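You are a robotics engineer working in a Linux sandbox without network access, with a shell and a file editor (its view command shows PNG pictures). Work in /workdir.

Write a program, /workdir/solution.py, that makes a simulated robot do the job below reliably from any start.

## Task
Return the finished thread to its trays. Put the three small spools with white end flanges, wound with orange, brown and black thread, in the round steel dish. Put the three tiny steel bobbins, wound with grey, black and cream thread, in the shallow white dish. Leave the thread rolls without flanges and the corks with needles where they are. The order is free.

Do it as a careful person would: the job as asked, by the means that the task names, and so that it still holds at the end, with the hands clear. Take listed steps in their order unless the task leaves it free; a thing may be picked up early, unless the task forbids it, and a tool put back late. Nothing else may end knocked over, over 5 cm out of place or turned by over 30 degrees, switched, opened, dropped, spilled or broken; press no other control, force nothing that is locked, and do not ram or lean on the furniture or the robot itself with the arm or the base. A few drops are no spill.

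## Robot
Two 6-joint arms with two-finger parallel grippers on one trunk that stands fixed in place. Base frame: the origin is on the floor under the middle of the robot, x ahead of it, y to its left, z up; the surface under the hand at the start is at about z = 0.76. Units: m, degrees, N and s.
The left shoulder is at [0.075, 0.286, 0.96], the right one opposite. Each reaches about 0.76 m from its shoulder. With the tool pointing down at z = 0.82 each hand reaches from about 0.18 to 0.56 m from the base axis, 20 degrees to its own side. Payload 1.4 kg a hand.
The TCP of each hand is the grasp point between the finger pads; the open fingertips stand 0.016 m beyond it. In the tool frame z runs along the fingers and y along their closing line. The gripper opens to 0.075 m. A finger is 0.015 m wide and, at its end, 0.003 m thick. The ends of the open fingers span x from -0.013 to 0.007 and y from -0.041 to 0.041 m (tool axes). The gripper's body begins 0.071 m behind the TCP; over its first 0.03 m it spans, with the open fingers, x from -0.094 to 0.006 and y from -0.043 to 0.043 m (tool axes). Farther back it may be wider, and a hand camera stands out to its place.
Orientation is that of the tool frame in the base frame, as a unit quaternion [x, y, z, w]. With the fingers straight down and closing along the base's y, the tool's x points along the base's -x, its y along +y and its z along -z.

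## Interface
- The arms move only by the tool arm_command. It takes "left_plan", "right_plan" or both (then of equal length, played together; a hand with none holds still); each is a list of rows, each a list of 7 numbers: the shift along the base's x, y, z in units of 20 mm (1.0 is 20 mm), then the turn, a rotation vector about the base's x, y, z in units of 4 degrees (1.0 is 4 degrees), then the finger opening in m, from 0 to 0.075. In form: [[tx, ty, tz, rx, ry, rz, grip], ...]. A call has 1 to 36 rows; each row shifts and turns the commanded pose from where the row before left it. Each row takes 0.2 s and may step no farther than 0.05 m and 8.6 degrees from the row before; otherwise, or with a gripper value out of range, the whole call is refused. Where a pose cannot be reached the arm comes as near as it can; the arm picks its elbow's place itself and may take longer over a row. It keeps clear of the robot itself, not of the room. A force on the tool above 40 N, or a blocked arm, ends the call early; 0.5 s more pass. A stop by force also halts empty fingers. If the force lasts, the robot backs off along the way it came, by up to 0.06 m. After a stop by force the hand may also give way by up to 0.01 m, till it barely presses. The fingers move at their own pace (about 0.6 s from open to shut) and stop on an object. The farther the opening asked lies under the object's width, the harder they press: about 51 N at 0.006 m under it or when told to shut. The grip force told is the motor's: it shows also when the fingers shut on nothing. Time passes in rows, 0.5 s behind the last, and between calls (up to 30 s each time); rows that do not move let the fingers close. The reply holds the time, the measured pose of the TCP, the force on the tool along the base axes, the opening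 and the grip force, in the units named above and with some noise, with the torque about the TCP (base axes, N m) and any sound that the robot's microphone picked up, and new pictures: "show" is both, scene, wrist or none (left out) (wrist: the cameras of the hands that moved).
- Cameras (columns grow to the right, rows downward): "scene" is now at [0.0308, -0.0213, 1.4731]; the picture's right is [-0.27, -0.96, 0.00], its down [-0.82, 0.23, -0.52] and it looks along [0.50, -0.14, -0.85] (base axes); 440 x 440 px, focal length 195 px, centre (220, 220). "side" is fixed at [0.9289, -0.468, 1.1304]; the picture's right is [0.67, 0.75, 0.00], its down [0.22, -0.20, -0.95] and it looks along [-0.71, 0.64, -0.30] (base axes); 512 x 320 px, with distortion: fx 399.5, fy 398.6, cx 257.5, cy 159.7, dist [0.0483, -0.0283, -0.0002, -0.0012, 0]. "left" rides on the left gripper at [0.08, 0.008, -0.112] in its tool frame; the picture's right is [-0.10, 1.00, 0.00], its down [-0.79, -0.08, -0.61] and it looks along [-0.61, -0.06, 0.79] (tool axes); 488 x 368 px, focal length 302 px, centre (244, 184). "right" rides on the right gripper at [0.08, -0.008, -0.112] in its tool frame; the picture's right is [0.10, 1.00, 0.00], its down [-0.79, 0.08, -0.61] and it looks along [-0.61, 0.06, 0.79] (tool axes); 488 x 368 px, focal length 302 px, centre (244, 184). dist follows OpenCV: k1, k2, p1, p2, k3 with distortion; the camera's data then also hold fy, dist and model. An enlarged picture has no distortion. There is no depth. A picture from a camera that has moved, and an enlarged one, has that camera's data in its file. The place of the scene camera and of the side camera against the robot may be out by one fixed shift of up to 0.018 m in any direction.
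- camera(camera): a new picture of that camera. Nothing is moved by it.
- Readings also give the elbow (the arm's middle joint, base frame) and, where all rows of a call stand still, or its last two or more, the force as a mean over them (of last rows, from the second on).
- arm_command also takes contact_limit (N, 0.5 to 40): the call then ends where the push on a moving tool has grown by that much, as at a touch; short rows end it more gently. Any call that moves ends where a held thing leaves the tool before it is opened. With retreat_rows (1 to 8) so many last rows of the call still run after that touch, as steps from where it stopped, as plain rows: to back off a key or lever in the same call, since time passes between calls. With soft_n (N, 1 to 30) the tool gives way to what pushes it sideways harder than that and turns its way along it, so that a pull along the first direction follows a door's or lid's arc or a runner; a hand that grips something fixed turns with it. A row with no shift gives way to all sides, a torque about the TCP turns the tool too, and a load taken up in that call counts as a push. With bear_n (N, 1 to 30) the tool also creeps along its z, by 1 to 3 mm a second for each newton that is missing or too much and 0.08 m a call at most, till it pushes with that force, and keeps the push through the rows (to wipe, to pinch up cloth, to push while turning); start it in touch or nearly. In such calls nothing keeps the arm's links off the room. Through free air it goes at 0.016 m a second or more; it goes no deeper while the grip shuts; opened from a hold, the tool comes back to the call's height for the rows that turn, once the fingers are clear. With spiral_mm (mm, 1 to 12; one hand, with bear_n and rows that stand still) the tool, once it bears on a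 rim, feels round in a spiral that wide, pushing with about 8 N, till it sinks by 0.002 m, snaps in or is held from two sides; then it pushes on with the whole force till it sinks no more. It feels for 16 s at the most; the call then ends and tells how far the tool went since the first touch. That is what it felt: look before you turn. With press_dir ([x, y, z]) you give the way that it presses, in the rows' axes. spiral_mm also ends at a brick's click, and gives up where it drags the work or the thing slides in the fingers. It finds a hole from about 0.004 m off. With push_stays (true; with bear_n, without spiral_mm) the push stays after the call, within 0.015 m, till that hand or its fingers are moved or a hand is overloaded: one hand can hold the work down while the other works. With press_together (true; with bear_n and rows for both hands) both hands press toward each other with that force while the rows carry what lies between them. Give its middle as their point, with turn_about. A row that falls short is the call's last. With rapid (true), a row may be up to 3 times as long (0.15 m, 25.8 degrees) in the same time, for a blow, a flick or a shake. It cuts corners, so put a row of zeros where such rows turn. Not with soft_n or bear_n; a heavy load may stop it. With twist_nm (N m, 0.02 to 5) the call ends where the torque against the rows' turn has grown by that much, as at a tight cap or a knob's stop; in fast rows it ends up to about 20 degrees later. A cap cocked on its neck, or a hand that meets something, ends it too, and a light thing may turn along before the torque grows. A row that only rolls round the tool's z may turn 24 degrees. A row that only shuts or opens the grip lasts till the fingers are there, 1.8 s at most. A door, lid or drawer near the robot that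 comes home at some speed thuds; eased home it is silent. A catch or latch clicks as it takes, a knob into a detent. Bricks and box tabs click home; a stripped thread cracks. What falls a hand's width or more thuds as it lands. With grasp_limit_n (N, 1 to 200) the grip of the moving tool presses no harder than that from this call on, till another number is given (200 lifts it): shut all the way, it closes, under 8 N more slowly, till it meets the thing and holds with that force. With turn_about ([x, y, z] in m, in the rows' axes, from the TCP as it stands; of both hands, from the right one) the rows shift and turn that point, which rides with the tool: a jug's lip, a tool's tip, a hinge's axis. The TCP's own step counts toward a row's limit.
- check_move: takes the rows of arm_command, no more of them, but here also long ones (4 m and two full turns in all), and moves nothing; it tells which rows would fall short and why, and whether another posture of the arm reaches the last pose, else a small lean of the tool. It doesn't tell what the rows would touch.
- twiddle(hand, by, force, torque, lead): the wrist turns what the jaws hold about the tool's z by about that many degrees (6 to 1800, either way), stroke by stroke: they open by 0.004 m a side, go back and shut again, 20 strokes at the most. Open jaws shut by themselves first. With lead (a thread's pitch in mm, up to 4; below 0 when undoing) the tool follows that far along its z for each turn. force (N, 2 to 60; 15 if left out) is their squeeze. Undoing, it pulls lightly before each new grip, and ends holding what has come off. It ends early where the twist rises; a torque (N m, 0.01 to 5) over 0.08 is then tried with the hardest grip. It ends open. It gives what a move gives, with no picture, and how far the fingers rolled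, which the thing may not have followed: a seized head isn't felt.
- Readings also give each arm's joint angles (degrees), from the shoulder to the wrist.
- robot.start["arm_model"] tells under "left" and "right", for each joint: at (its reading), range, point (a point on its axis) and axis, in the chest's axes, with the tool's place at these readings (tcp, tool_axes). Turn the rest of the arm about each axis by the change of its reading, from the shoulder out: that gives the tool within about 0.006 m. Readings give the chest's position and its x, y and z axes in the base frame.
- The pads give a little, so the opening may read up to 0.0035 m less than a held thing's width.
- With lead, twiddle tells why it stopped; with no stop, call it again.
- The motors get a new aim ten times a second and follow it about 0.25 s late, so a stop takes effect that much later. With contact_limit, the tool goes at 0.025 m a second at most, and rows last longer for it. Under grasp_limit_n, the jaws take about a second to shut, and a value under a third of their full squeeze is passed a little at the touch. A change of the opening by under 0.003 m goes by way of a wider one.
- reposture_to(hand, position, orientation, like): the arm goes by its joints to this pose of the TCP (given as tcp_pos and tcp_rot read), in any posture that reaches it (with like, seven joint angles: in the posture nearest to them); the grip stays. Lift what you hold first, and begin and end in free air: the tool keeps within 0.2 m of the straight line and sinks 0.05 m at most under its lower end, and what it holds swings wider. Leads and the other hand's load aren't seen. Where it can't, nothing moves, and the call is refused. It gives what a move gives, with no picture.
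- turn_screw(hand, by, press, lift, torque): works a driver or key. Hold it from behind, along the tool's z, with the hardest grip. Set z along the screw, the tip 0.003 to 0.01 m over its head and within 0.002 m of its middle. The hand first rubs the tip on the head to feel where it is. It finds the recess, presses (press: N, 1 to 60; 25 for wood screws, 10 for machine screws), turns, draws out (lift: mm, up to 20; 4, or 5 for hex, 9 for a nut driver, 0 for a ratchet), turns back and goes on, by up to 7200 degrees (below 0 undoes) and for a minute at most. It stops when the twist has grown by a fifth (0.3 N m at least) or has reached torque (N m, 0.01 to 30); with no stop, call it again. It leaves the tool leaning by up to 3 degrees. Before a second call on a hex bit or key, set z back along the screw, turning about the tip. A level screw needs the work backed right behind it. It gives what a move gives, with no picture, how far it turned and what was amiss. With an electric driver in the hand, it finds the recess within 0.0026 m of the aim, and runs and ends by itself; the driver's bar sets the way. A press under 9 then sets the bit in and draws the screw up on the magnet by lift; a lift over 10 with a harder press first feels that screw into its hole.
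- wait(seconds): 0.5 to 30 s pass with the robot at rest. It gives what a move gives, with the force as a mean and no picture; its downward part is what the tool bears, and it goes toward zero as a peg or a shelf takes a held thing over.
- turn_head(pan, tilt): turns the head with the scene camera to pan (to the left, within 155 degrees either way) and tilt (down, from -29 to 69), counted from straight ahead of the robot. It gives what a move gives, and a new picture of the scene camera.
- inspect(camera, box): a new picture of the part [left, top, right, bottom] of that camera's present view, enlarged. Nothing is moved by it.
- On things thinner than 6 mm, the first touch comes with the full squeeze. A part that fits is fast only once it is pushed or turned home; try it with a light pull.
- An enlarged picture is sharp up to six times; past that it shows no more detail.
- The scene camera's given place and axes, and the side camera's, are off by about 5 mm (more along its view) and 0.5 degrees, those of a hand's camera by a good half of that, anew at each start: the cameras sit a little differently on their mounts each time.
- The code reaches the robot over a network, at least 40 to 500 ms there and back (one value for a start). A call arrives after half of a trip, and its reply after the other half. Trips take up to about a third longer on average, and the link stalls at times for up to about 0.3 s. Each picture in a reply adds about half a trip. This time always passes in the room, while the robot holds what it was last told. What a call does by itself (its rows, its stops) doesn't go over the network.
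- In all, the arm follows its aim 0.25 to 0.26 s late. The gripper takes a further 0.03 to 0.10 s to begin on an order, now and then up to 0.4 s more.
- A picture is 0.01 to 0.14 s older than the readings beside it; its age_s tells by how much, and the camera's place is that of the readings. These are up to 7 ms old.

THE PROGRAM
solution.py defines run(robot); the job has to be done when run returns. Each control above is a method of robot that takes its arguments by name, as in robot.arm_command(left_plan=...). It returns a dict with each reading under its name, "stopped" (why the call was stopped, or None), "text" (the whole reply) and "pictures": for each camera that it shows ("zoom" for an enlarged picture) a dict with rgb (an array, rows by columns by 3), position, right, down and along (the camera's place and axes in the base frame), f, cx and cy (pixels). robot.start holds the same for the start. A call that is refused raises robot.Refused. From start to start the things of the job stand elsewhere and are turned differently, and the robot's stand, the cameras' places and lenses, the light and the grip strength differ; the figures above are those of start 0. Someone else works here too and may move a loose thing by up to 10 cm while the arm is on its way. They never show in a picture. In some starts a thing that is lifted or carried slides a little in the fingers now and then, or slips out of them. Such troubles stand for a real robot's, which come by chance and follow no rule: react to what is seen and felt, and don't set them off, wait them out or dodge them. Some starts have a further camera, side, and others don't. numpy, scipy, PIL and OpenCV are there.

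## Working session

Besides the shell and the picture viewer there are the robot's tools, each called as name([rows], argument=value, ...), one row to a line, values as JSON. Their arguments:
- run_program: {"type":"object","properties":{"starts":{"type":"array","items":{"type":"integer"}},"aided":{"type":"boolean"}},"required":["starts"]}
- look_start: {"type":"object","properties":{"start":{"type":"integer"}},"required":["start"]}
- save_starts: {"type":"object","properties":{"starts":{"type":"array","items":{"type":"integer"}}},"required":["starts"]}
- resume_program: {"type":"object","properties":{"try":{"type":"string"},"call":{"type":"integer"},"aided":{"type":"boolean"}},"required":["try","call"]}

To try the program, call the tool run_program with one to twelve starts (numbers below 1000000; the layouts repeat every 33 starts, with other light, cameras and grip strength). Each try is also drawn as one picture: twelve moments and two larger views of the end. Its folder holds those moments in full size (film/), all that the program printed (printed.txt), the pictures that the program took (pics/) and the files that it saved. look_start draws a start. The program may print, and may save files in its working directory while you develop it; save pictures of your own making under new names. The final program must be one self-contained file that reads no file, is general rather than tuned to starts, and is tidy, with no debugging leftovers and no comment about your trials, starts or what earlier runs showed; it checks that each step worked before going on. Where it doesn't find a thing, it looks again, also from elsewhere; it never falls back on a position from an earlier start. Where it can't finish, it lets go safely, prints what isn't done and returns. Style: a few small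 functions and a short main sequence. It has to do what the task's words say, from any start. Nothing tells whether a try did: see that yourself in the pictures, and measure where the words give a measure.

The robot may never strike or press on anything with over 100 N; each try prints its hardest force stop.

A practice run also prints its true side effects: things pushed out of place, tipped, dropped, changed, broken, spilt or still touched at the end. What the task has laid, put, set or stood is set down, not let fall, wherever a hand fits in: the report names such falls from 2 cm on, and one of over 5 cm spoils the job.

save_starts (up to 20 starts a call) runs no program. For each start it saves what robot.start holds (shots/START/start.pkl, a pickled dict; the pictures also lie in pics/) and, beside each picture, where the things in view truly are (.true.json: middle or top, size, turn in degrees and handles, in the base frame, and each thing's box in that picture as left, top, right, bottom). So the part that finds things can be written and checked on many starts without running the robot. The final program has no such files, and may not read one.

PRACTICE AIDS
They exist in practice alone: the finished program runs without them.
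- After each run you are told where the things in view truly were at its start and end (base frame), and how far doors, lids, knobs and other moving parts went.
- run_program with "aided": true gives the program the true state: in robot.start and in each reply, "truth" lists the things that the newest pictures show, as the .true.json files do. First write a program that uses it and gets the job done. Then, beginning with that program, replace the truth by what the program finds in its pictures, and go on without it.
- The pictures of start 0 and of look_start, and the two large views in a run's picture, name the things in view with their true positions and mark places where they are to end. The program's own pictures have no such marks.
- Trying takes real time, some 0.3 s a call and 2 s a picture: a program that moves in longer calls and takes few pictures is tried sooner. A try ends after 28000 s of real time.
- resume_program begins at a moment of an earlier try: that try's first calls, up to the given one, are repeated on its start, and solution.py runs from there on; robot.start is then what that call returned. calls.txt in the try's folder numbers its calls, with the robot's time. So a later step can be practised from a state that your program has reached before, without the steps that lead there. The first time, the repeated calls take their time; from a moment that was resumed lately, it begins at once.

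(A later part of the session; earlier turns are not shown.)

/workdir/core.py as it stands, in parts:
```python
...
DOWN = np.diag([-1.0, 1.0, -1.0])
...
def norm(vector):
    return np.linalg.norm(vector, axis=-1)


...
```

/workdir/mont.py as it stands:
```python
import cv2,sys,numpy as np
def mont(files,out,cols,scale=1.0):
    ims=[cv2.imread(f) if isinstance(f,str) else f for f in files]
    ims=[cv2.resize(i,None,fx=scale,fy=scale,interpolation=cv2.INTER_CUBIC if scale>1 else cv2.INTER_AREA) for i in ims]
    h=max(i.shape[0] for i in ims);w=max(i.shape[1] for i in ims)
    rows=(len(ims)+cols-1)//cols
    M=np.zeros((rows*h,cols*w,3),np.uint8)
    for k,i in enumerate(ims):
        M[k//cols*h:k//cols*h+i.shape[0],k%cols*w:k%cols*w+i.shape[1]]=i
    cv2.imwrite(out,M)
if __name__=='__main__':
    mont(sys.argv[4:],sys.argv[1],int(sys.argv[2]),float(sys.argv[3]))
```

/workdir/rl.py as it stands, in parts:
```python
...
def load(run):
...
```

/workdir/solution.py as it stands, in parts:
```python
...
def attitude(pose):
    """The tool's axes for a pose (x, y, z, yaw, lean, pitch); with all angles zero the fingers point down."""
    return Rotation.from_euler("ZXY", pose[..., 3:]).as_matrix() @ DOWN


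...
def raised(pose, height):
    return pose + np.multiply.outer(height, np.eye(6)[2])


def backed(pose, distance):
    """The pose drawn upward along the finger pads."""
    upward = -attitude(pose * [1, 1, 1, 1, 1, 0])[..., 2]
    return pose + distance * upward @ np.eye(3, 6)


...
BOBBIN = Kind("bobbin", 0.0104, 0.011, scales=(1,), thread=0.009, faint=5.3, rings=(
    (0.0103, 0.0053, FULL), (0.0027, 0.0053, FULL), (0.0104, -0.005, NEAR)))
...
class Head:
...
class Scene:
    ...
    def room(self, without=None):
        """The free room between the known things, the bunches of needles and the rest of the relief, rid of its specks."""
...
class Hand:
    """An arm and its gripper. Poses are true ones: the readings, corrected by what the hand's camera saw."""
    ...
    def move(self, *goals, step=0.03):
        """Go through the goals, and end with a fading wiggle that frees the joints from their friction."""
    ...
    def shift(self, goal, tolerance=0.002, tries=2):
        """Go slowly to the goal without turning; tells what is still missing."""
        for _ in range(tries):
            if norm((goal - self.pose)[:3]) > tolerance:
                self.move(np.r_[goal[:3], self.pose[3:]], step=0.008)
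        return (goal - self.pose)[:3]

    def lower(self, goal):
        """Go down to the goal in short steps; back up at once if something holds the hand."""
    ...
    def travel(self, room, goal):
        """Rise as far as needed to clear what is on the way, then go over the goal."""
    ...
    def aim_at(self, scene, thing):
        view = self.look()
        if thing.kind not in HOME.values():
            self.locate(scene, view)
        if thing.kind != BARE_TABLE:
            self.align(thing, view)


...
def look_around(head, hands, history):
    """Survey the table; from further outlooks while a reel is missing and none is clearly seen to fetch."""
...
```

View /workdir/v/a.png

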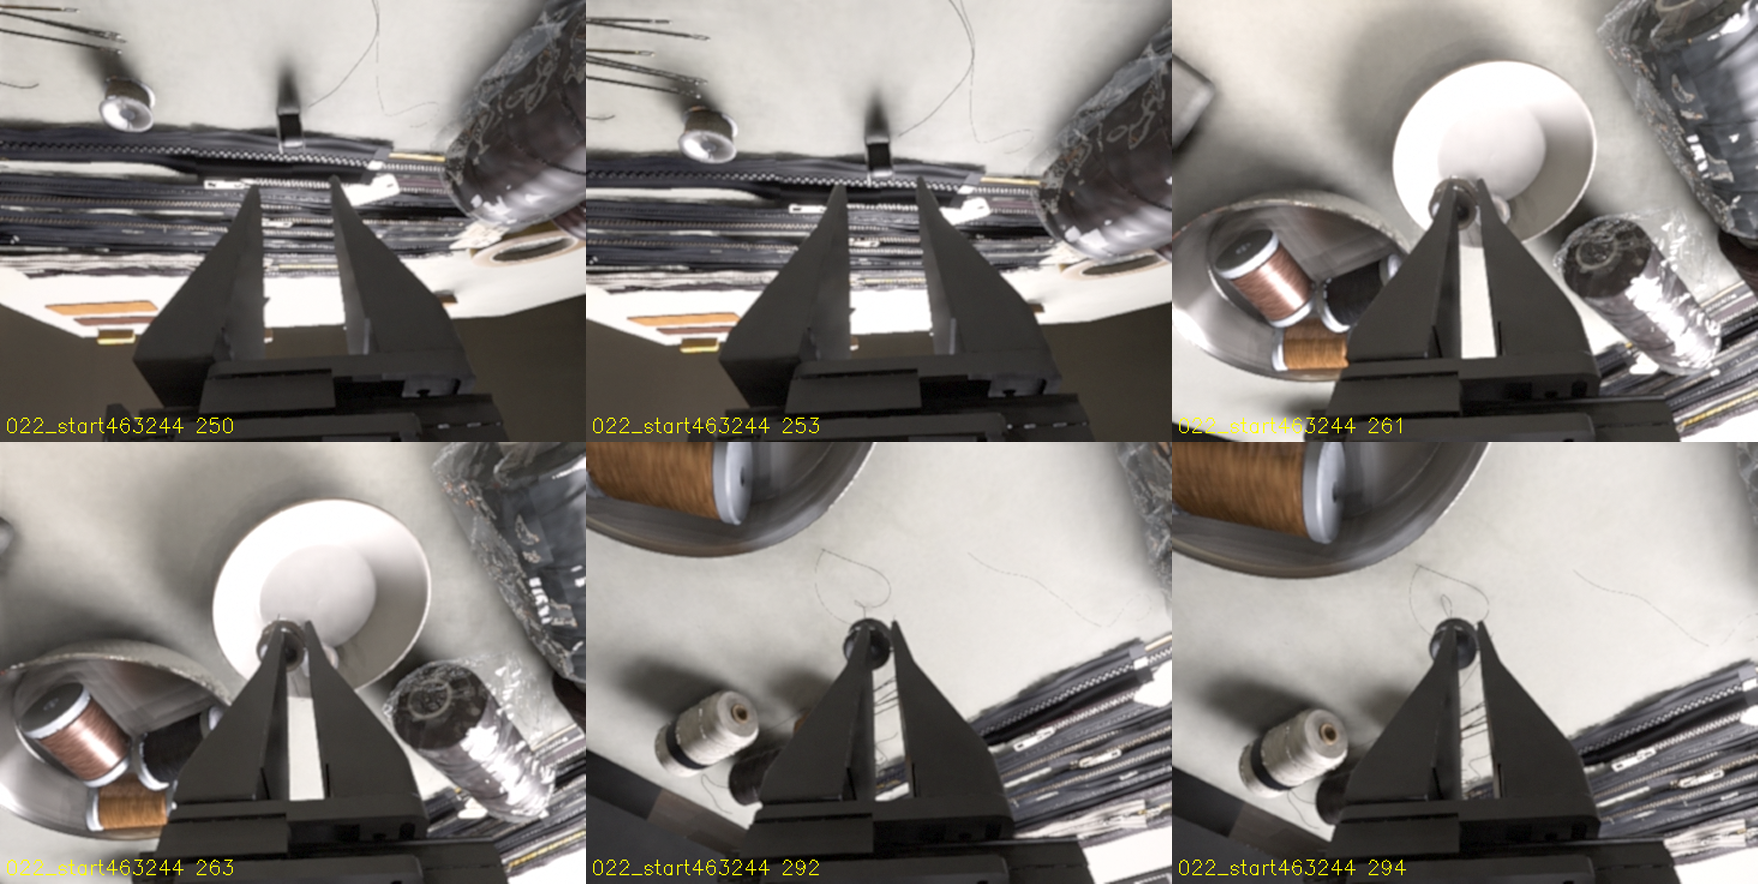

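```bash
cd /workdir && cat rl.py; grep -l clings runs/*/dev.txt runs/*/printed.txt; cat > t71.py <<'E'
"""Every closing grip: width and how far the hand jumped."""
from kp import *
import glob,os
rows=[]
for d in sorted(glob.glob('runs/0*')):
    if not os.path.exists(d+'/log.pkl'): continue
    try: _,L=load(d[5:])
    except Exception as e: continue
    for n in range(2,len(L)):
        name,kw,r=L[n];p=L[n-1][2]
        if name!='arm_command' or not isinstance(r,dict) or not isinstance(p,dict): continue
        side='left' if 'left_plan' in kw else 'right';P=np.array(kw[side+'_plan'])
        if side+'_tcp_pos' not in p: continue
        w0,w=p[side+'_gripper_width'],r[side+'_gripper_width']
        if np.abs(P[:,:6]).sum()==0 and w0-w>.003 and p[side+'_tcp_pos'][2]<.80 and w<.028 and w0<.05:
            j=(np.array(r[side+'_tcp_pos'])-p[side+'_tcp_pos'])*1e3
            e=Rotation.from_matrix(Rotation.from_quat(p[side+'_tcp_rot']).as_matrix()@DOWN).as_euler('ZXY',degrees=True)
            rows.append((np.linalg.norm(j),d[5:],n,side,w0*1e3,w*1e3,j,e,kw.get('grasp_limit_n'),r[side+'_finger_force']))
print(len(rows), sum(r[5]<15 for r in rows))
for r in sorted(rows,key=lambda r:-r[0])[:14]: print(*r[1:])
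print()
for r in rows:
    if min(abs(r[5]-11.2),abs(r[5]-21))>.8: print(*r[1:])
E
python t71.py
```

```text
import pickle,glob,cv2,numpy as np
def load(run):
    d=glob.glob(f'runs/{run}')[0];f=open(d+'/log.pkl','rb');L=[]
    while True:
        try:L.append(pickle.load(f))
        except EOFError:break
    files={k:iter(sorted(glob.glob(f'{d}/pics/*_{k}.png'),key=lambda p:int(p.split('/')[-1].split('_')[0]))) for k in('left','right','scene','side','zoom')}
    for _,_,r in L:
        if isinstance(r,dict):
            for k,v in r['pictures'].items(): v['file']=next(files[k],None)
    return d,L
def pic(L,n):
    r=dict(L[n][2]);r['pictures']={k:dict(v,rgb=cv2.imread(v['file'])[...,::-1].copy()) for k,v in r['pictures'].items()}
    return r
runs/022_start463244/dev.txt
runs/022_start463244/printed.txt
223 139
022_start463244 256 left 28.9 8.9 [ 9.6 -3.8 12.2] [-75.7   0.4 -27.1] 8 6.1
011_start2 190 right 27.599999999999998 11.2 [-5.9 -2.5 -0.5] [105.3  -2.   -3.4] 20 19.6
011_start2 149 right 37.3 20.299999999999997 [-3.8 -5.  -0.6] [142.7  -1.2  -0. ] 20 16.4
011_start2 269 left 42.3 19.8 [-3.9  3.2 -0.7] [ 43.    1.6 -20.6] 20 16.2
017_start21 200 right 28.0 11.700000000000001 [-2.3 -2.8 -0.7] [104.7  -3.6  -2.6] 8 9.4
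021_start187396 239 right 27.0 11.0 [2.4 0.3 2.5] [-88.1   3.   15.9] 8 24.8
020_start839014 237 right 27.0 10.9 [2.3 1.1 2.1] [-85.8   2.5   7.6] 8 5.8
022_start510206 302 left 45.0 20.299999999999997 [ 2.4 -0.8  1.8] [ 50.3  -2.4 -30.1] 8 7.0
011_start12 192 right 27.2 11.0 [-1.6  1.5  1.9] [102.7  -2.9   3.7] 20 27.3
019_start4229 149 left 38.0 20.2 [ 1.5 -1.3  2.1] [-70.8  -2.5 -22.4] 8 6.7
010_start20 271 right 28.2 11.1 [1.8 0.8 2. ] [-84.3  -1.5  11. ] 20 28.6
018_start29 184 left 28.1 11.1 [ 0.6 -1.2  2.2] [-75.6   2.4 -13.2] 8 23.9
022_start387000 213 left 28.1 11.2 [ 0.9 -0.6  2.3] [-74.1   0.9 -31.5] 8 6.4
022_start918885 252 right 25.9 11.2 [0.8 0.2 2.4] [-87.2   2.    5.2] 8 23.3

010_start20 191 left 37.900000000000006 20.1 [-0.1  0.  -0.1] [27.2 -0.3 -5. ] 20 17.2
010_start27 219 right 38.1 19.900000000000002 [ 1.  -0.4  0.2] [-46.5   1.9  -2.4] 20 18.9
011_start10 197 left 39.0 19.900000000000002 [ 0.1 -0.3  0.4] [-54.3  -0.2 -20.4] 20 15.9
011_start11 151 left 38.199999999999996 20.0 [-0.5  0.   0.1] [-48.   -0.9 -19.4] 20 15.9
011_start12 153 right 37.699999999999996 20.1 [-0.5  0.2  0.1] [-17.8   2.3  -1.3] 20 15.9
011_start12 235 right 29.2 22.0 [ 0.5 -0.3  1.5] [-82.2   3.7   4.1] 20 17.4
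011_start13 152 left 37.8 19.8 [-1.5  0.3 -0.2] [-83.7  -5.1 -22.7] 20 17.1
011_start2 229 right 39.0 20.1 [-0.4  0.   0.1] [-95.3   0.4   5.5] 20 16.4
011_start2 269 left 42.3 19.8 [-3.9  3.2 -0.7] [ 43.    1.6 -20.6] 20 16.2
011_start27 148 left 38.6 20.0 [ 0.1 -0.3  0.6] [-53.    1.  -20.5] 20 19.1
011_start4 151 right 37.8 19.8 [ 0.5 -0.4  0.3] [-15.7   1.6  -1.2] 20 16.6
011_start5 155 left 37.400000000000006 19.599999999999998 [-0.9 -0.4 -0.2] [-55.9  -3.5 -20.1] 20 17.2
011_start9 180 left 37.900000000000006 19.900000000000002 [-1.   0.2  0.1] [-52.   -1.2 -25. ] 20 15.8
017_start16 140 right 36.5 20.2 [0.7 0.9 1.4] [64.4 -0.7  5.6] 8 9.6
017_start21 242 right 37.900000000000006 20.2 [0.9 0.4 0.1] [15.4 -0.3 -1.1] 8 10.6
017_start3 136 left 38.0 19.599999999999998 [-0.4  0.9 -0.1] [57.3 -1.9  0.3] 8 10.6
017_start31 304 right 37.900000000000006 20.2 [ 0.  -0.5  0.3] [109.2   0.3   1.8] 8 7.7
017_start7 241 right 27.900000000000002 10.200000000000001 [1.8 1.  1.1] [95.4 -2.6 -4.3] 8 21.8
018_start17 195 left 37.8 20.1 [-0.5  0.5 -0.1] [-71.2  -3.9 -12.8] 8 7.3
018_start21 149 left 38.9 19.8 [-0.5 -0.8  1.3] [66.2 -1.8 17.3] 8 10.5
018_start24 150 left 37.8 20.2 [ 0.6 -1.6  0.1] [-145.9    0.7    0.6] 8 6.8
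019_start10861 155 right 38.3 20.0 [ 0.1 -0.2  0. ] [-11.1   1.9  -0.6] 8 7.1
019_start2057 153 left 39.1 20.1 [-0.3 -0.1  0. ] [-45.2  -0.9 -21.6] 8 7.1
019_start3115 178 right 48.5 19.7 [-0.1 -0.3  0.1] [17.  -6.4 -4.3] 8 12.6
019_start4229 149 left 38.0 20.2 [ 1.5 -1.3  2.1] [-70.8  -2.5 -22.4] 8 6.7
019_start5340 267 right 42.3 20.2 [0.1 0.1 0.2] [141.3  -1.8  -0.8] 8 8.9
019_start6406 151 left 39.1 20.0 [-0.4 -0.1  0.2] [-28.1  -1.2 -20.4] 8 11.4
019_start9748 150 left 36.900000000000006 19.900000000000002 [-0.1  0.2  0.4] [64.2  3.  10.8] 8 12.3
020_start265222 279 left 38.0 20.1 [-0.2  0.4  0.1] [-56.7   1.9 -11.1] 8 7.3
020_start469625 149 right 37.900000000000006 20.0 [-0.1  0.1  0.1] [40.1  2.1 -0.9] 8 6.8
020_start549334 180 left 37.1 20.0 [-0.8  0.2  0.3] [-49.8   1.4 -28.9] 8 11.9
020_start583767 154 left 38.9 20.1 [0.3 0.2 0. ] [-70.8  -0.2 -16.2] 8 7.0
020_start798089 192 right 48.7 19.7 [ 0.2 -0.1  0.1] [ 18.7  -7.4 -11.1] 8 11.9
020_start839014 155 left 37.900000000000006 20.1 [0.3 0.5 0.4] [-66.8   0.  -22.5] 8 5.6
021_start114064 160 left 37.199999999999996 20.1 [-1.5  0.3  0.1] [-28.8   0.2 -29.5] 8 7.4
021_start150728 289 left 38.1 20.2 [-0.4  0.1 -0.1] [-72.2  -4.  -12.1] 8 6.9
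021_start40749 152 right 38.800000000000004 20.0 [1.3 0.1 0.6] [-34.2   0.7  -4.1] 8 11.1
021_start77390 158 right 38.800000000000004 20.0 [1.7 0.9 0.8] [-63.3  -2.8  -0.8] 8 11.4
021_start816786 151 left 39.0 19.900000000000002 [-0.1  0.1 -0.2] [-74.1   1.1  -0.5] 8 10.4
022_start262866 150 left 36.0 20.0 [-0.2  0.   0.2] [-74.9  -1.2 -25.5] 8 9.9
022_start326554 151 right 39.1 20.0 [1.2 0.4 0.3] [-63.1   0.3   1.9] 8 12.0
022_start326554 347 right 38.199999999999996 20.1 [-0.1 -0.1  0.1] [122.4  -1.9 -17.1] 8 7.7
022_start463244 256 left 28.9 8.9 [ 9.6 -3.8 12.2] [-75.7   0.4 -27.1] 8 6.1
022_start510206 469 left 36.1 0.0 [-0.2 -0.2  0. ] [ -3.7 -13.8 -21. ] 8 6.1
```

```bash
cd /workdir && cat >> t71.py <<'E'
print('----')
for lab,sel in (('face',lambda r:3<r[5]<15),('rim',lambda r:r[5]>15)):
  for lim in (8,20):
    R=[r for r in rows if sel(r) and r[8]==lim]
    if R: print(lab,lim,len(R),'jump z pct',np.percentile([r[6][2] for r in R],[5,25,50,75,95]),'force pct',np.percentile([r[9] for r in R],[5,25,50,75,95]))
for r in sorted([r for r in rows if 3<r[5]<15 and r[8]==8],key=lambda r:r[7][2]): print(r[3][0],'%.0f %.1f'%(r[4],r[5]),'lean %.0f pitch %.0f'%tuple(r[7][1:]),'dz %.1f F %.0f'%(r[6][2],r[9]),end=' | ')
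E
python t71.py | sed -n '/----/,$p'; for r in runs/01[2-6]*; do echo $r; head -c 900 $r/printed.txt; done
```

```text
----
face 8 112 jump z pct [-0.7 -0.1  0.1  0.5  2.2] force pct [ 5.9  6.4  9.5 23.9 27.5]
face 20 26 jump z pct [-0.8 -0.4  0.1  0.5  1.8] force pct [19.7 21.4 24.9 27.1 28.7]
rim 8 67 jump z pct [-0.5 -0.1  0.1  0.3  1.3] force pct [ 6.   7.   7.5 10.  11.9]
rim 20 17 jump z pct [-0.6 -0.2  0.1  0.3  1.3] force pct [15.9 16.2 16.6 17.2 19.1]
l 27 11.3 lean 2 pitch -35 dz -0.2 F 26 | l 27 11.2 lean 6 pitch -33 dz -0.2 F 26 | l 27 11.2 lean 10 pitch -32 dz -0.3 F 10 | l 28 11.2 lean 1 pitch -32 dz 2.3 F 6 | l 28 11.5 lean 0 pitch -31 dz -1.0 F 7 | l 29 10.9 lean -1 pitch -31 dz -0.2 F 12 | l 27 11.2 lean 0 pitch -30 dz -1.0 F 7 | l 23 11.2 lean 2 pitch -30 dz 0.1 F 6 | l 28 11.0 lean 2 pitch -30 dz -0.2 F 6 | l 28 11.2 lean 4 pitch -30 dz 0.8 F 11 | l 21 11.0 lean -10 pitch -29 dz 0.1 F 28 | l 28 11.1 lean -4 pitch -29 dz 0.1 F 6 | l 28 11.1 lean 0 pitch -29 dz 0.0 F 6 | l 28 11.0 lean -7 pitch -28 dz 0.2 F 7 | l 22 11.1 lean 1 pitch -28 dz -0.9 F 6 | l 28 11.1 lean -1 pitch -28 dz 0.0 F 7 | l 28 11.3 lean 2 pitch -28 dz 0.1 F 10 | r 27 11.3 lean 3 pitch -27 dz -0.8 F 10 | l 29 8.9 lean 0 pitch -27 dz 12.2 F 6 | r 18 11.1 lean 1 pitch -27 dz 0.1 F 26 | l 25 11.2 lean -1 pitch -26 dz 0.4 F 11 | r 30 11.0 lean 5 pitch -26 dz 1.3 F 20 | r 23 11.0 lean 0 pitch -26 dz 0.5 F 7 | r 18 11.1 lean -1 pitch -25 dz 0.5 F 7 | r 26 11.1 lean 1 pitch -25 dz 0.2 F 11 | r 27 11.0 lean 0 pitch -24 dz 0.0 F 7 | l 28 11.1 lean 1 pitch -24 dz 0.1 F 19 | l 26 11.1 lean 1 pitch -23 dz -0.5 F 27 | l 27 10.9 lean 4 pitch -23 dz 0.0 F 25 | r 48 11.1 lean -1 pitch -23 dz 0.8 F 26 | l 28 11.4 lean -0 pitch -22 dz 0.3 F 6 | l 28 11.0 lean 1 pitch -22 dz 0.5 F 7 | l 28 11.0 lean 3 pitch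 -22 dz -0.2 F 24 | l 28 11.4 lean -1 pitch -21 dz 0.7 F 5 | r 26 11.1 lean -1 pitch -21 dz -1.1 F 6 | l 28 11.1 lean 0 pitch -20 dz -0.1 F 6 | l 28 11.0 lean 1 pitch -20 dz -0.1 F 11 | r 27 11.2 lean 3 pitch -20 dz 0.0 F 6 | l 28 11.2 lean 0 pitch -20 dz 0.1 F 25 | r 28 10.9 lean -5 pitch -20 dz 0.5 F 11 | l 28 11.1 lean -2 pitch -19 dz 2.2 F 7 | r 32 11.3 lean 4 pitch -19 dz -0.6 F 6 | l 32 11.2 lean -1 pitch -19 dz -0.3 F 24 | r 27 11.0 lean 3 pitch -19 dz 0.3 F 23 | l 27 11.1 lean 1 pitch -18 dz -0.1 F 24 | r 32 11.4 lean -2 pitch -18 dz -0.2 F 6 | r 30 10.9 lean -1 pitch -17 dz 0.8 F 24 | r 25 11.1 lean -3 pitch -17 dz -0.1 F 27 | l 27 11.2 lean 3 pitch -17 dz 0.2 F 6 | r 29 11.4 lean 3 pitch -16 dz -0.2 F 11 | r 27 11.1 lean -3 pitch -14 dz -0.1 F 6 | l 28 11.1 lean 2 pitch -13 dz 2.2 F 24 | l 29 11.2 lean 0 pitch -13 dz 0.3 F 23 | l 27 11.3 lean 0 pitch -13 dz 0.5 F 10 | r 34 11.3 lean 7 pitch -10 dz 0.0 F 6 | r 27 11.1 lean 2 pitch -10 dz 0.0 F 9 | r 27 11.1 lean -2 pitch -9 dz -0.5 F 28 | r 29 11.1 lean -2 pitch -7 dz 0.1 F 28 | r 27 11.0 lean -1 pitch -6 dz 0.1 F 26 | r 27 11.3 lean 2 pitch -5 dz -0.7 F 6 | r 28 10.2 lean -3 pitch -4 dz 1.1 F 22 | r 28 11.7 lean -4 pitch -3 dz -0.7 F 9 | r 28 11.0 lean -5 pitch -2 dz -0.1 F 11 | r 27 10.9 lean 0 pitch -2 dz -0.4 F 28 | r 27 11.0 lean 4 pitch -2 dz -0.6 F 22 | r 28 11.1 lean -1 pitch -1 dz 0.9 F 7 | r 27 11.0 lean -1 pitch -1 dz 0.2 F 28 | r 26 11.0 lean -3 pitch -0 dz 1.2 F 27 | r 29 11.1 lean 4 pitch 0 dz 0.2 F 7 | r 28 11.2 lean 6 pitch 0 dz -0.3 F 24 | r 26 11.2 lean 4 pitch 0 dz -0.1 F 24 | r 29 11.1 lean -4 pitch 0 dz -0.2 F 6 | r 27 11.1 lean 8 pitch 1 dz 0.1 F 25 | r 27 11.1 lean -1 pitch 1 dz 0.1 F 23 | r 27 11.5 lean -0 pitch 1 dz 0.3 F 6 | r 29 11.2 lean -2 pitch 1 dz 0.5 F 7 | r 28 11.0 lean 4 pitch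 1 dz 0.1 F 7 | r 29 11.1 lean 1 pitch 1 dz -0.1 F 8 | r 25 11.1 lean 2 pitch 1 dz -0.4 F 12 | r 28 10.9 lean -1 pitch 2 dz 0.6 F 28 | r 26 11.1 lean -5 pitch 2 dz 0.2 F 7 | r 28 11.2 lean 1 pitch 2 dz 0.1 F 11 | r 28 11.2 lean 2 pitch 3 dz -0.1 F 11 | r 27 11.3 lean 2 pitch 3 dz 0.5 F 7 | r 28 11.1 lean 3 pitch 3 dz 0.3 F 7 | r 27 11.0 lean 3 pitch 4 dz -0.4 F 26 | r 23 11.3 lean 3 pitch 4 dz -0.1 F 24 | r 25 11.3 lean -4 pitch 4 dz 0.1 F 6 | r 26 11.1 lean -2 pitch 4 dz 0.0 F 7 | r 28 11.3 lean 4 pitch 4 dz 0.2 F 7 | r 27 11.2 lean -3 pitch 4 dz -0.3 F 6 | r 27 11.2 lean 3 pitch 5 dz -0.2 F 27 | r 26 11.1 lean -0 pitch 5 dz 0.3 F 10 | r 26 11.2 lean 2 pitch 5 dz 2.4 F 23 | r 28 11.3 lean 2 pitch 7 dz 0.3 F 7 | r 29 11.4 lean 1 pitch 7 dz 0.1 F 7 | r 28 11.0 lean -1 pitch 7 dz 1.0 F 6 | r 27 10.9 lean 2 pitch 8 dz 2.1 F 6 | r 27 11.4 lean 2 pitch 8 dz 0.5 F 6 | r 27 11.2 lean 3 pitch 9 dz 0.0 F 10 | r 28 11.1 lean 4 pitch 9 dz 0.0 F 7 | r 28 11.1 lean 4 pitch 10 dz 0.1 F 6 | r 28 10.9 lean 1 pitch 10 dz 0.8 F 25 | r 28 11.3 lean -1 pitch 11 dz 0.5 F 5 | r 29 10.9 lean -1 pitch 13 dz 2.2 F 9 | r 18 11.1 lean -2 pitch 13 dz 0.7 F 6 | r 29 11.2 lean 3 pitch 14 dz 0.1 F 6 | r 28 10.7 lean 1 pitch 14 dz 0.3 F 21 | r 26 11.2 lean -0 pitch 14 dz 0.4 F 6 | r 27 11.0 lean 3 pitch 16 dz 2.5 F 25 | r 29 10.9 lean 0 pitch 16 dz -0.1 F 23 | r 26 11.3 lean -0 pitch 17 dz 0.2 F 7 | runs/012_start12
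0.02 0.0202 [575.  49. 799.] [[572.0, 52.0, 781.0], [603.0, 44.0, 774.0]]
0.04 0.04 [580.  51. 805.] [[570.0, 51.0, 781.0], [603.0, 44.0, 774.0]]
0 0.0109 [577.  49. 804.] 
0.04 0.0404 [578.  50. 806.] [[567.0, 50.0, 782.0], [603.0, 44.0, 774.0]]
0.04 0.0404 [585.  54. 830.] [[575.0, 54.0, 807.0], [603.0, 44.0, 774.0]]
0 0.0107 [584.  53. 828.] 
0.04 0.0398 [584.  53. 826.] [[574.0, 54.0, 803.0], [603.0, 44.0, 774.0]]
runs/013_start12
4 0.0119 3.2 -> 0.0 418.9 [0.4852, -0.1514, 0.8143]
4 0.0108 25.6 -> 0.0 429.8 [0.4835, -0.1513, 0.8135]
7 0.0111 5.9 -> 0.0001 441.0 [0.4839, -0.1507, 0.8142]
7 0.011 7.3 -> 0.0006 452.6 [0.4865, -0.1507, 0.8156]
12 0.011 25.1 -> 0.0001 463.5 [0.4866, -0.1497, 0.8147]
12 0.011 17.2 -> 0.0 474.5 [0.4859, -0.1503, 0.8139]
20 0.011 16.4 -> 0.0 485.2 [0.4838, -0.1508, 0.8131]
20 0.0109 27.8 -> 0.0 496.0 [0.4844, -0.1508, 0.8124]
20 0.0108 16.7 -> 0.0 506.7 [0.4856, -0.1497, 0.8132]
200 0.0103 57.1 -> 0.0 516.7 [0.485, -0.15, 0.8137]
200 0.0104 56.9 -> 0.0 527.1 [0.4853, -0.1493, 0.8145]
runs/014_start12
0.0105
runs/015_start12
after grip 0.0 [0.4833, -0.1511, 0.8139]
runs/016_start12
[0.4061, -0.0471, 0.8278]
[0.405, -0.0467, 0.7792] [-1.2, -1.6, 4.5]
after press 0.011 [0.4, -0.0513, 0.8148]
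[0.4054, -0.0514, 0.7789] [-4.0, -4.1, 3.2]
after y drag 0.0003 [0.4019, -0.0502, 0.8148]
```

```bash
cd /workdir && sed -n 30,60p kp.py; python - <<'E'
from kp import *
d,L=load('018_start25')
k=0
for name,kw,r in L:
    if name=='arm_command' and r['pictures'] and 'truth' in r:
        b=[t for t in r['truth'] if t['name']=='bobbin']
        if b and k<2: print(b);k+=1
print([('truth' in r, bool(r['pictures']), len(r.get('truth',[]))) for n,kw,r in L[22:40]])
E
```

```text
    if v.clear is not None: cv2.drawContours(im,[c*sc for c in cv2.findContours(np.uint8(v.clear),cv2.RETR_LIST,cv2.CHAIN_APPROX_SIMPLE)[0]],-1,(255,100,0),1)
    for t,c in zip(things,list(cols)+[cols[-1]]*20):
        for p in v.drawn(t.outline(v.eye))[0]: cv2.circle(im,tuple(int(x) for x in p*sc),1,c,-1)
    cv2.putText(im,text,(4,im.shape[0]-8),0,.55,(0,255,255),1)
    return im
def truth(L,a,b):
    T={}
    for n in range(max(a,0),b+1):
        for t in L[n][2].get('truth',[]):
            if t['name'] in TK: T[t['name'],tuple(np.round(np.array(t['centre'])/.004))]=t
    o=[]
    for t in T.values():
        y=np.radians(t['yaw']+90);tl=np.radians(t['tilt'])
        o.append(Thing(TK[t['name']],np.array(t['centre']),np.array([np.cos(y)*np.sin(tl),np.sin(y)*np.sin(tl),np.cos(tl)])))
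    return o
[{'name': 'bobbin', 'centre': [0.427, -0.106, 0.77], 'size': [0.021, 0.021, 0.011], 'yaw': -86.0, 'tilt': 90, 'foot_top_z': [0.76, 0.781]}, {'name': 'bobbin', 'centre': [0.391, -0.104, 0.77], 'size': [0.021, 0.021, 0.011], 'yaw': -75.0, 'tilt': 90, 'foot_top_z': [0.76, 0.781]}, {'name': 'bobbin', 'centre': [0.345, -0.109, 0.766], 'size': [0.021, 0.021, 0.011], 'yaw': -77.0, 'tilt': 0, 'foot_top_z': [0.76, 0.771]}]
[{'name': 'bobbin', 'centre': [0.427, -0.106, 0.77], 'size': [0.021, 0.021, 0.011], 'yaw': -86.0, 'tilt': 90, 'foot_top_z': [0.76, 0.781]}, {'name': 'bobbin', 'centre': [0.391, -0.104, 0.77], 'size': [0.021, 0.021, 0.011], 'yaw': -75.0, 'tilt': 90, 'foot_top_z': [0.76, 0.781]}, {'name': 'bobbin', 'centre': [0.345, -0.109, 0.766], 'size': [0.021, 0.021, 0.011], 'yaw': -77.0, 'tilt': 0, 'foot_top_z': [0.76, 0.771]}]
[(True, False, 16), (True, True, 16), (True, False, 16), (True, True, 16), (True, False, 16), (True, True, 16), (True, False, 16), (True, False, 16), (True, False, 16), (True, False, 16), (True, False, 16), (True, False, 16), (True, True, 16), (True, False, 16), (True, True, 16), (True, False, 16), (True, False, 16), (True, False, 16)]
```

```bash
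cd /workdir && cat > exp_grip.py <<'E'


def run(robot):
    import traceback
    rng = np.random.default_rng(int(robot.start['pictures']['scene']['rgb'].sum()))
    head, hands = Head(robot), [Hand(robot, side) for side in ("left", "right")]
    first = [t for t in robot.start['truth'] if t['name'] == 'bobbin']
    scene = look_around(head, hands, [])
    reels = sorted([r for r in scene.reels if r.kind == BOBBIN and abs(r.axis[2]) < .3], key=lambda r: -r.score)[:2]
    hand, out = hands[1], open('grips.txt', 'w')
    def pose_for(centre, heading, mode, pitch):
        pose = np.r_[centre, heading - (mode == 'face') * np.pi / 2, 0, pitch]
        pose[:3] -= attitude(pose) @ [-0.002, 0, 0.016 - 0.0044]
        return pose
    for reel, mode in zip(reels, rng.permutation(['rim', 'face'])):
      try:
        t = min(first, key=lambda t: norm(t['centre'] - reel.centre)); shift = reel.centre - t['centre']; shift[2] = 0.0004
        pitch = rng.uniform(-0.45, 0.0)
        heading = np.radians((t['yaw'] + 180) % 180 - 90)
        pose = pose_for(reel.centre, heading, mode, pitch); near = backed(pose, 0.03)
        wide = hand.opening = 0.038 if mode == 'rim' else 0.028
        hand.travel(scene.room(reel), raised(near, 0.04))
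        for height in (0.04, 0.01):
            hand.move(raised(near, height)); hand.aim_at(scene, reel)
        hand.shift(backed(pose, 0.023), 0.0015); hand.aim_at(scene, reel)
        hand.shift(backed(pose, 0.022), 0.002); hand.lower(pose)
        why, odd = 'all', 0
        for i in range(70):
            limit = (8, 4)[i % 2]; before = hand.pose
            hand.reading = r = robot.arm_command(right_plan=[[0] * 7] * 3, grasp_limit_n=limit)
            w, f, jump = hand.width, r['right_finger_force'], (hand.pose - before)[:3]
            hand.reading = robot.arm_command(right_plan=[[0] * 6 + [wide]] * 2, grasp_limit_n=8, show='wrist'); hand.opening = wide
            seen = [u for u in hand.reading['truth'] if u['name'] == 'bobbin']
            u = min(seen, key=lambda u: norm(np.subtract(u['centre'], t['centre']))) if seen else None
            print(mode, limit, '%.0f' % np.degrees(pitch), '%.1f' % (w * 1e3), f, '%.1f' % (norm(jump) * 1e3), u and (*u['centre'], u['yaw'], u['tilt']), file=out, flush=True)
            odd += abs(w - (0.0205 if mode == 'rim' else 0.0111)) > 0.001
            if not u or norm(np.subtract(u['centre'], t['centre'])) > 0.012 or abs(u['tilt'] - 90) > 15 or u['centre'][2] > 0.773: why = 'lost %s' % u; break
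            turn = np.radians((u['yaw'] - t['yaw'] + 90) % 180 - 90); heading += turn; t = u
            if abs(turn) > 0.5: why = 'turned'; break
            centre = t['centre'] + shift
            if norm(centre - reel.centre) > 0.02: why = 'drift'; break
            goal = pose_for(centre, heading, mode, pitch)
            goal[:4] += rng.normal(0, [0.0015, 0.0015, 0.001, 0.04]) + np.clip(0.2 * (pose - goal)[:4], [-.002, -.002, 0, -.05], [.002, .002, 0, .05])
            hand.move(goal, step=0.008)
        print(mode, 'pitch %.0f' % np.degrees(pitch), 'cycles', i + 1, 'odd', odd, why, 'last limit', limit, 'w %.1f jump %.1f' % (w * 1e3, norm(jump) * 1e3))
        hand.shift(raised(hand.pose, 0.06), tries=1)
      except Trouble as e: print(mode, e); hand.shift(raised(hand.pose, 0.04), tries=1)
      except Exception: print(traceback.format_exc())
E
cat core_v15.py exp_grip.py > solution.py; python -c "import solution"
```

```text
(no output)
```

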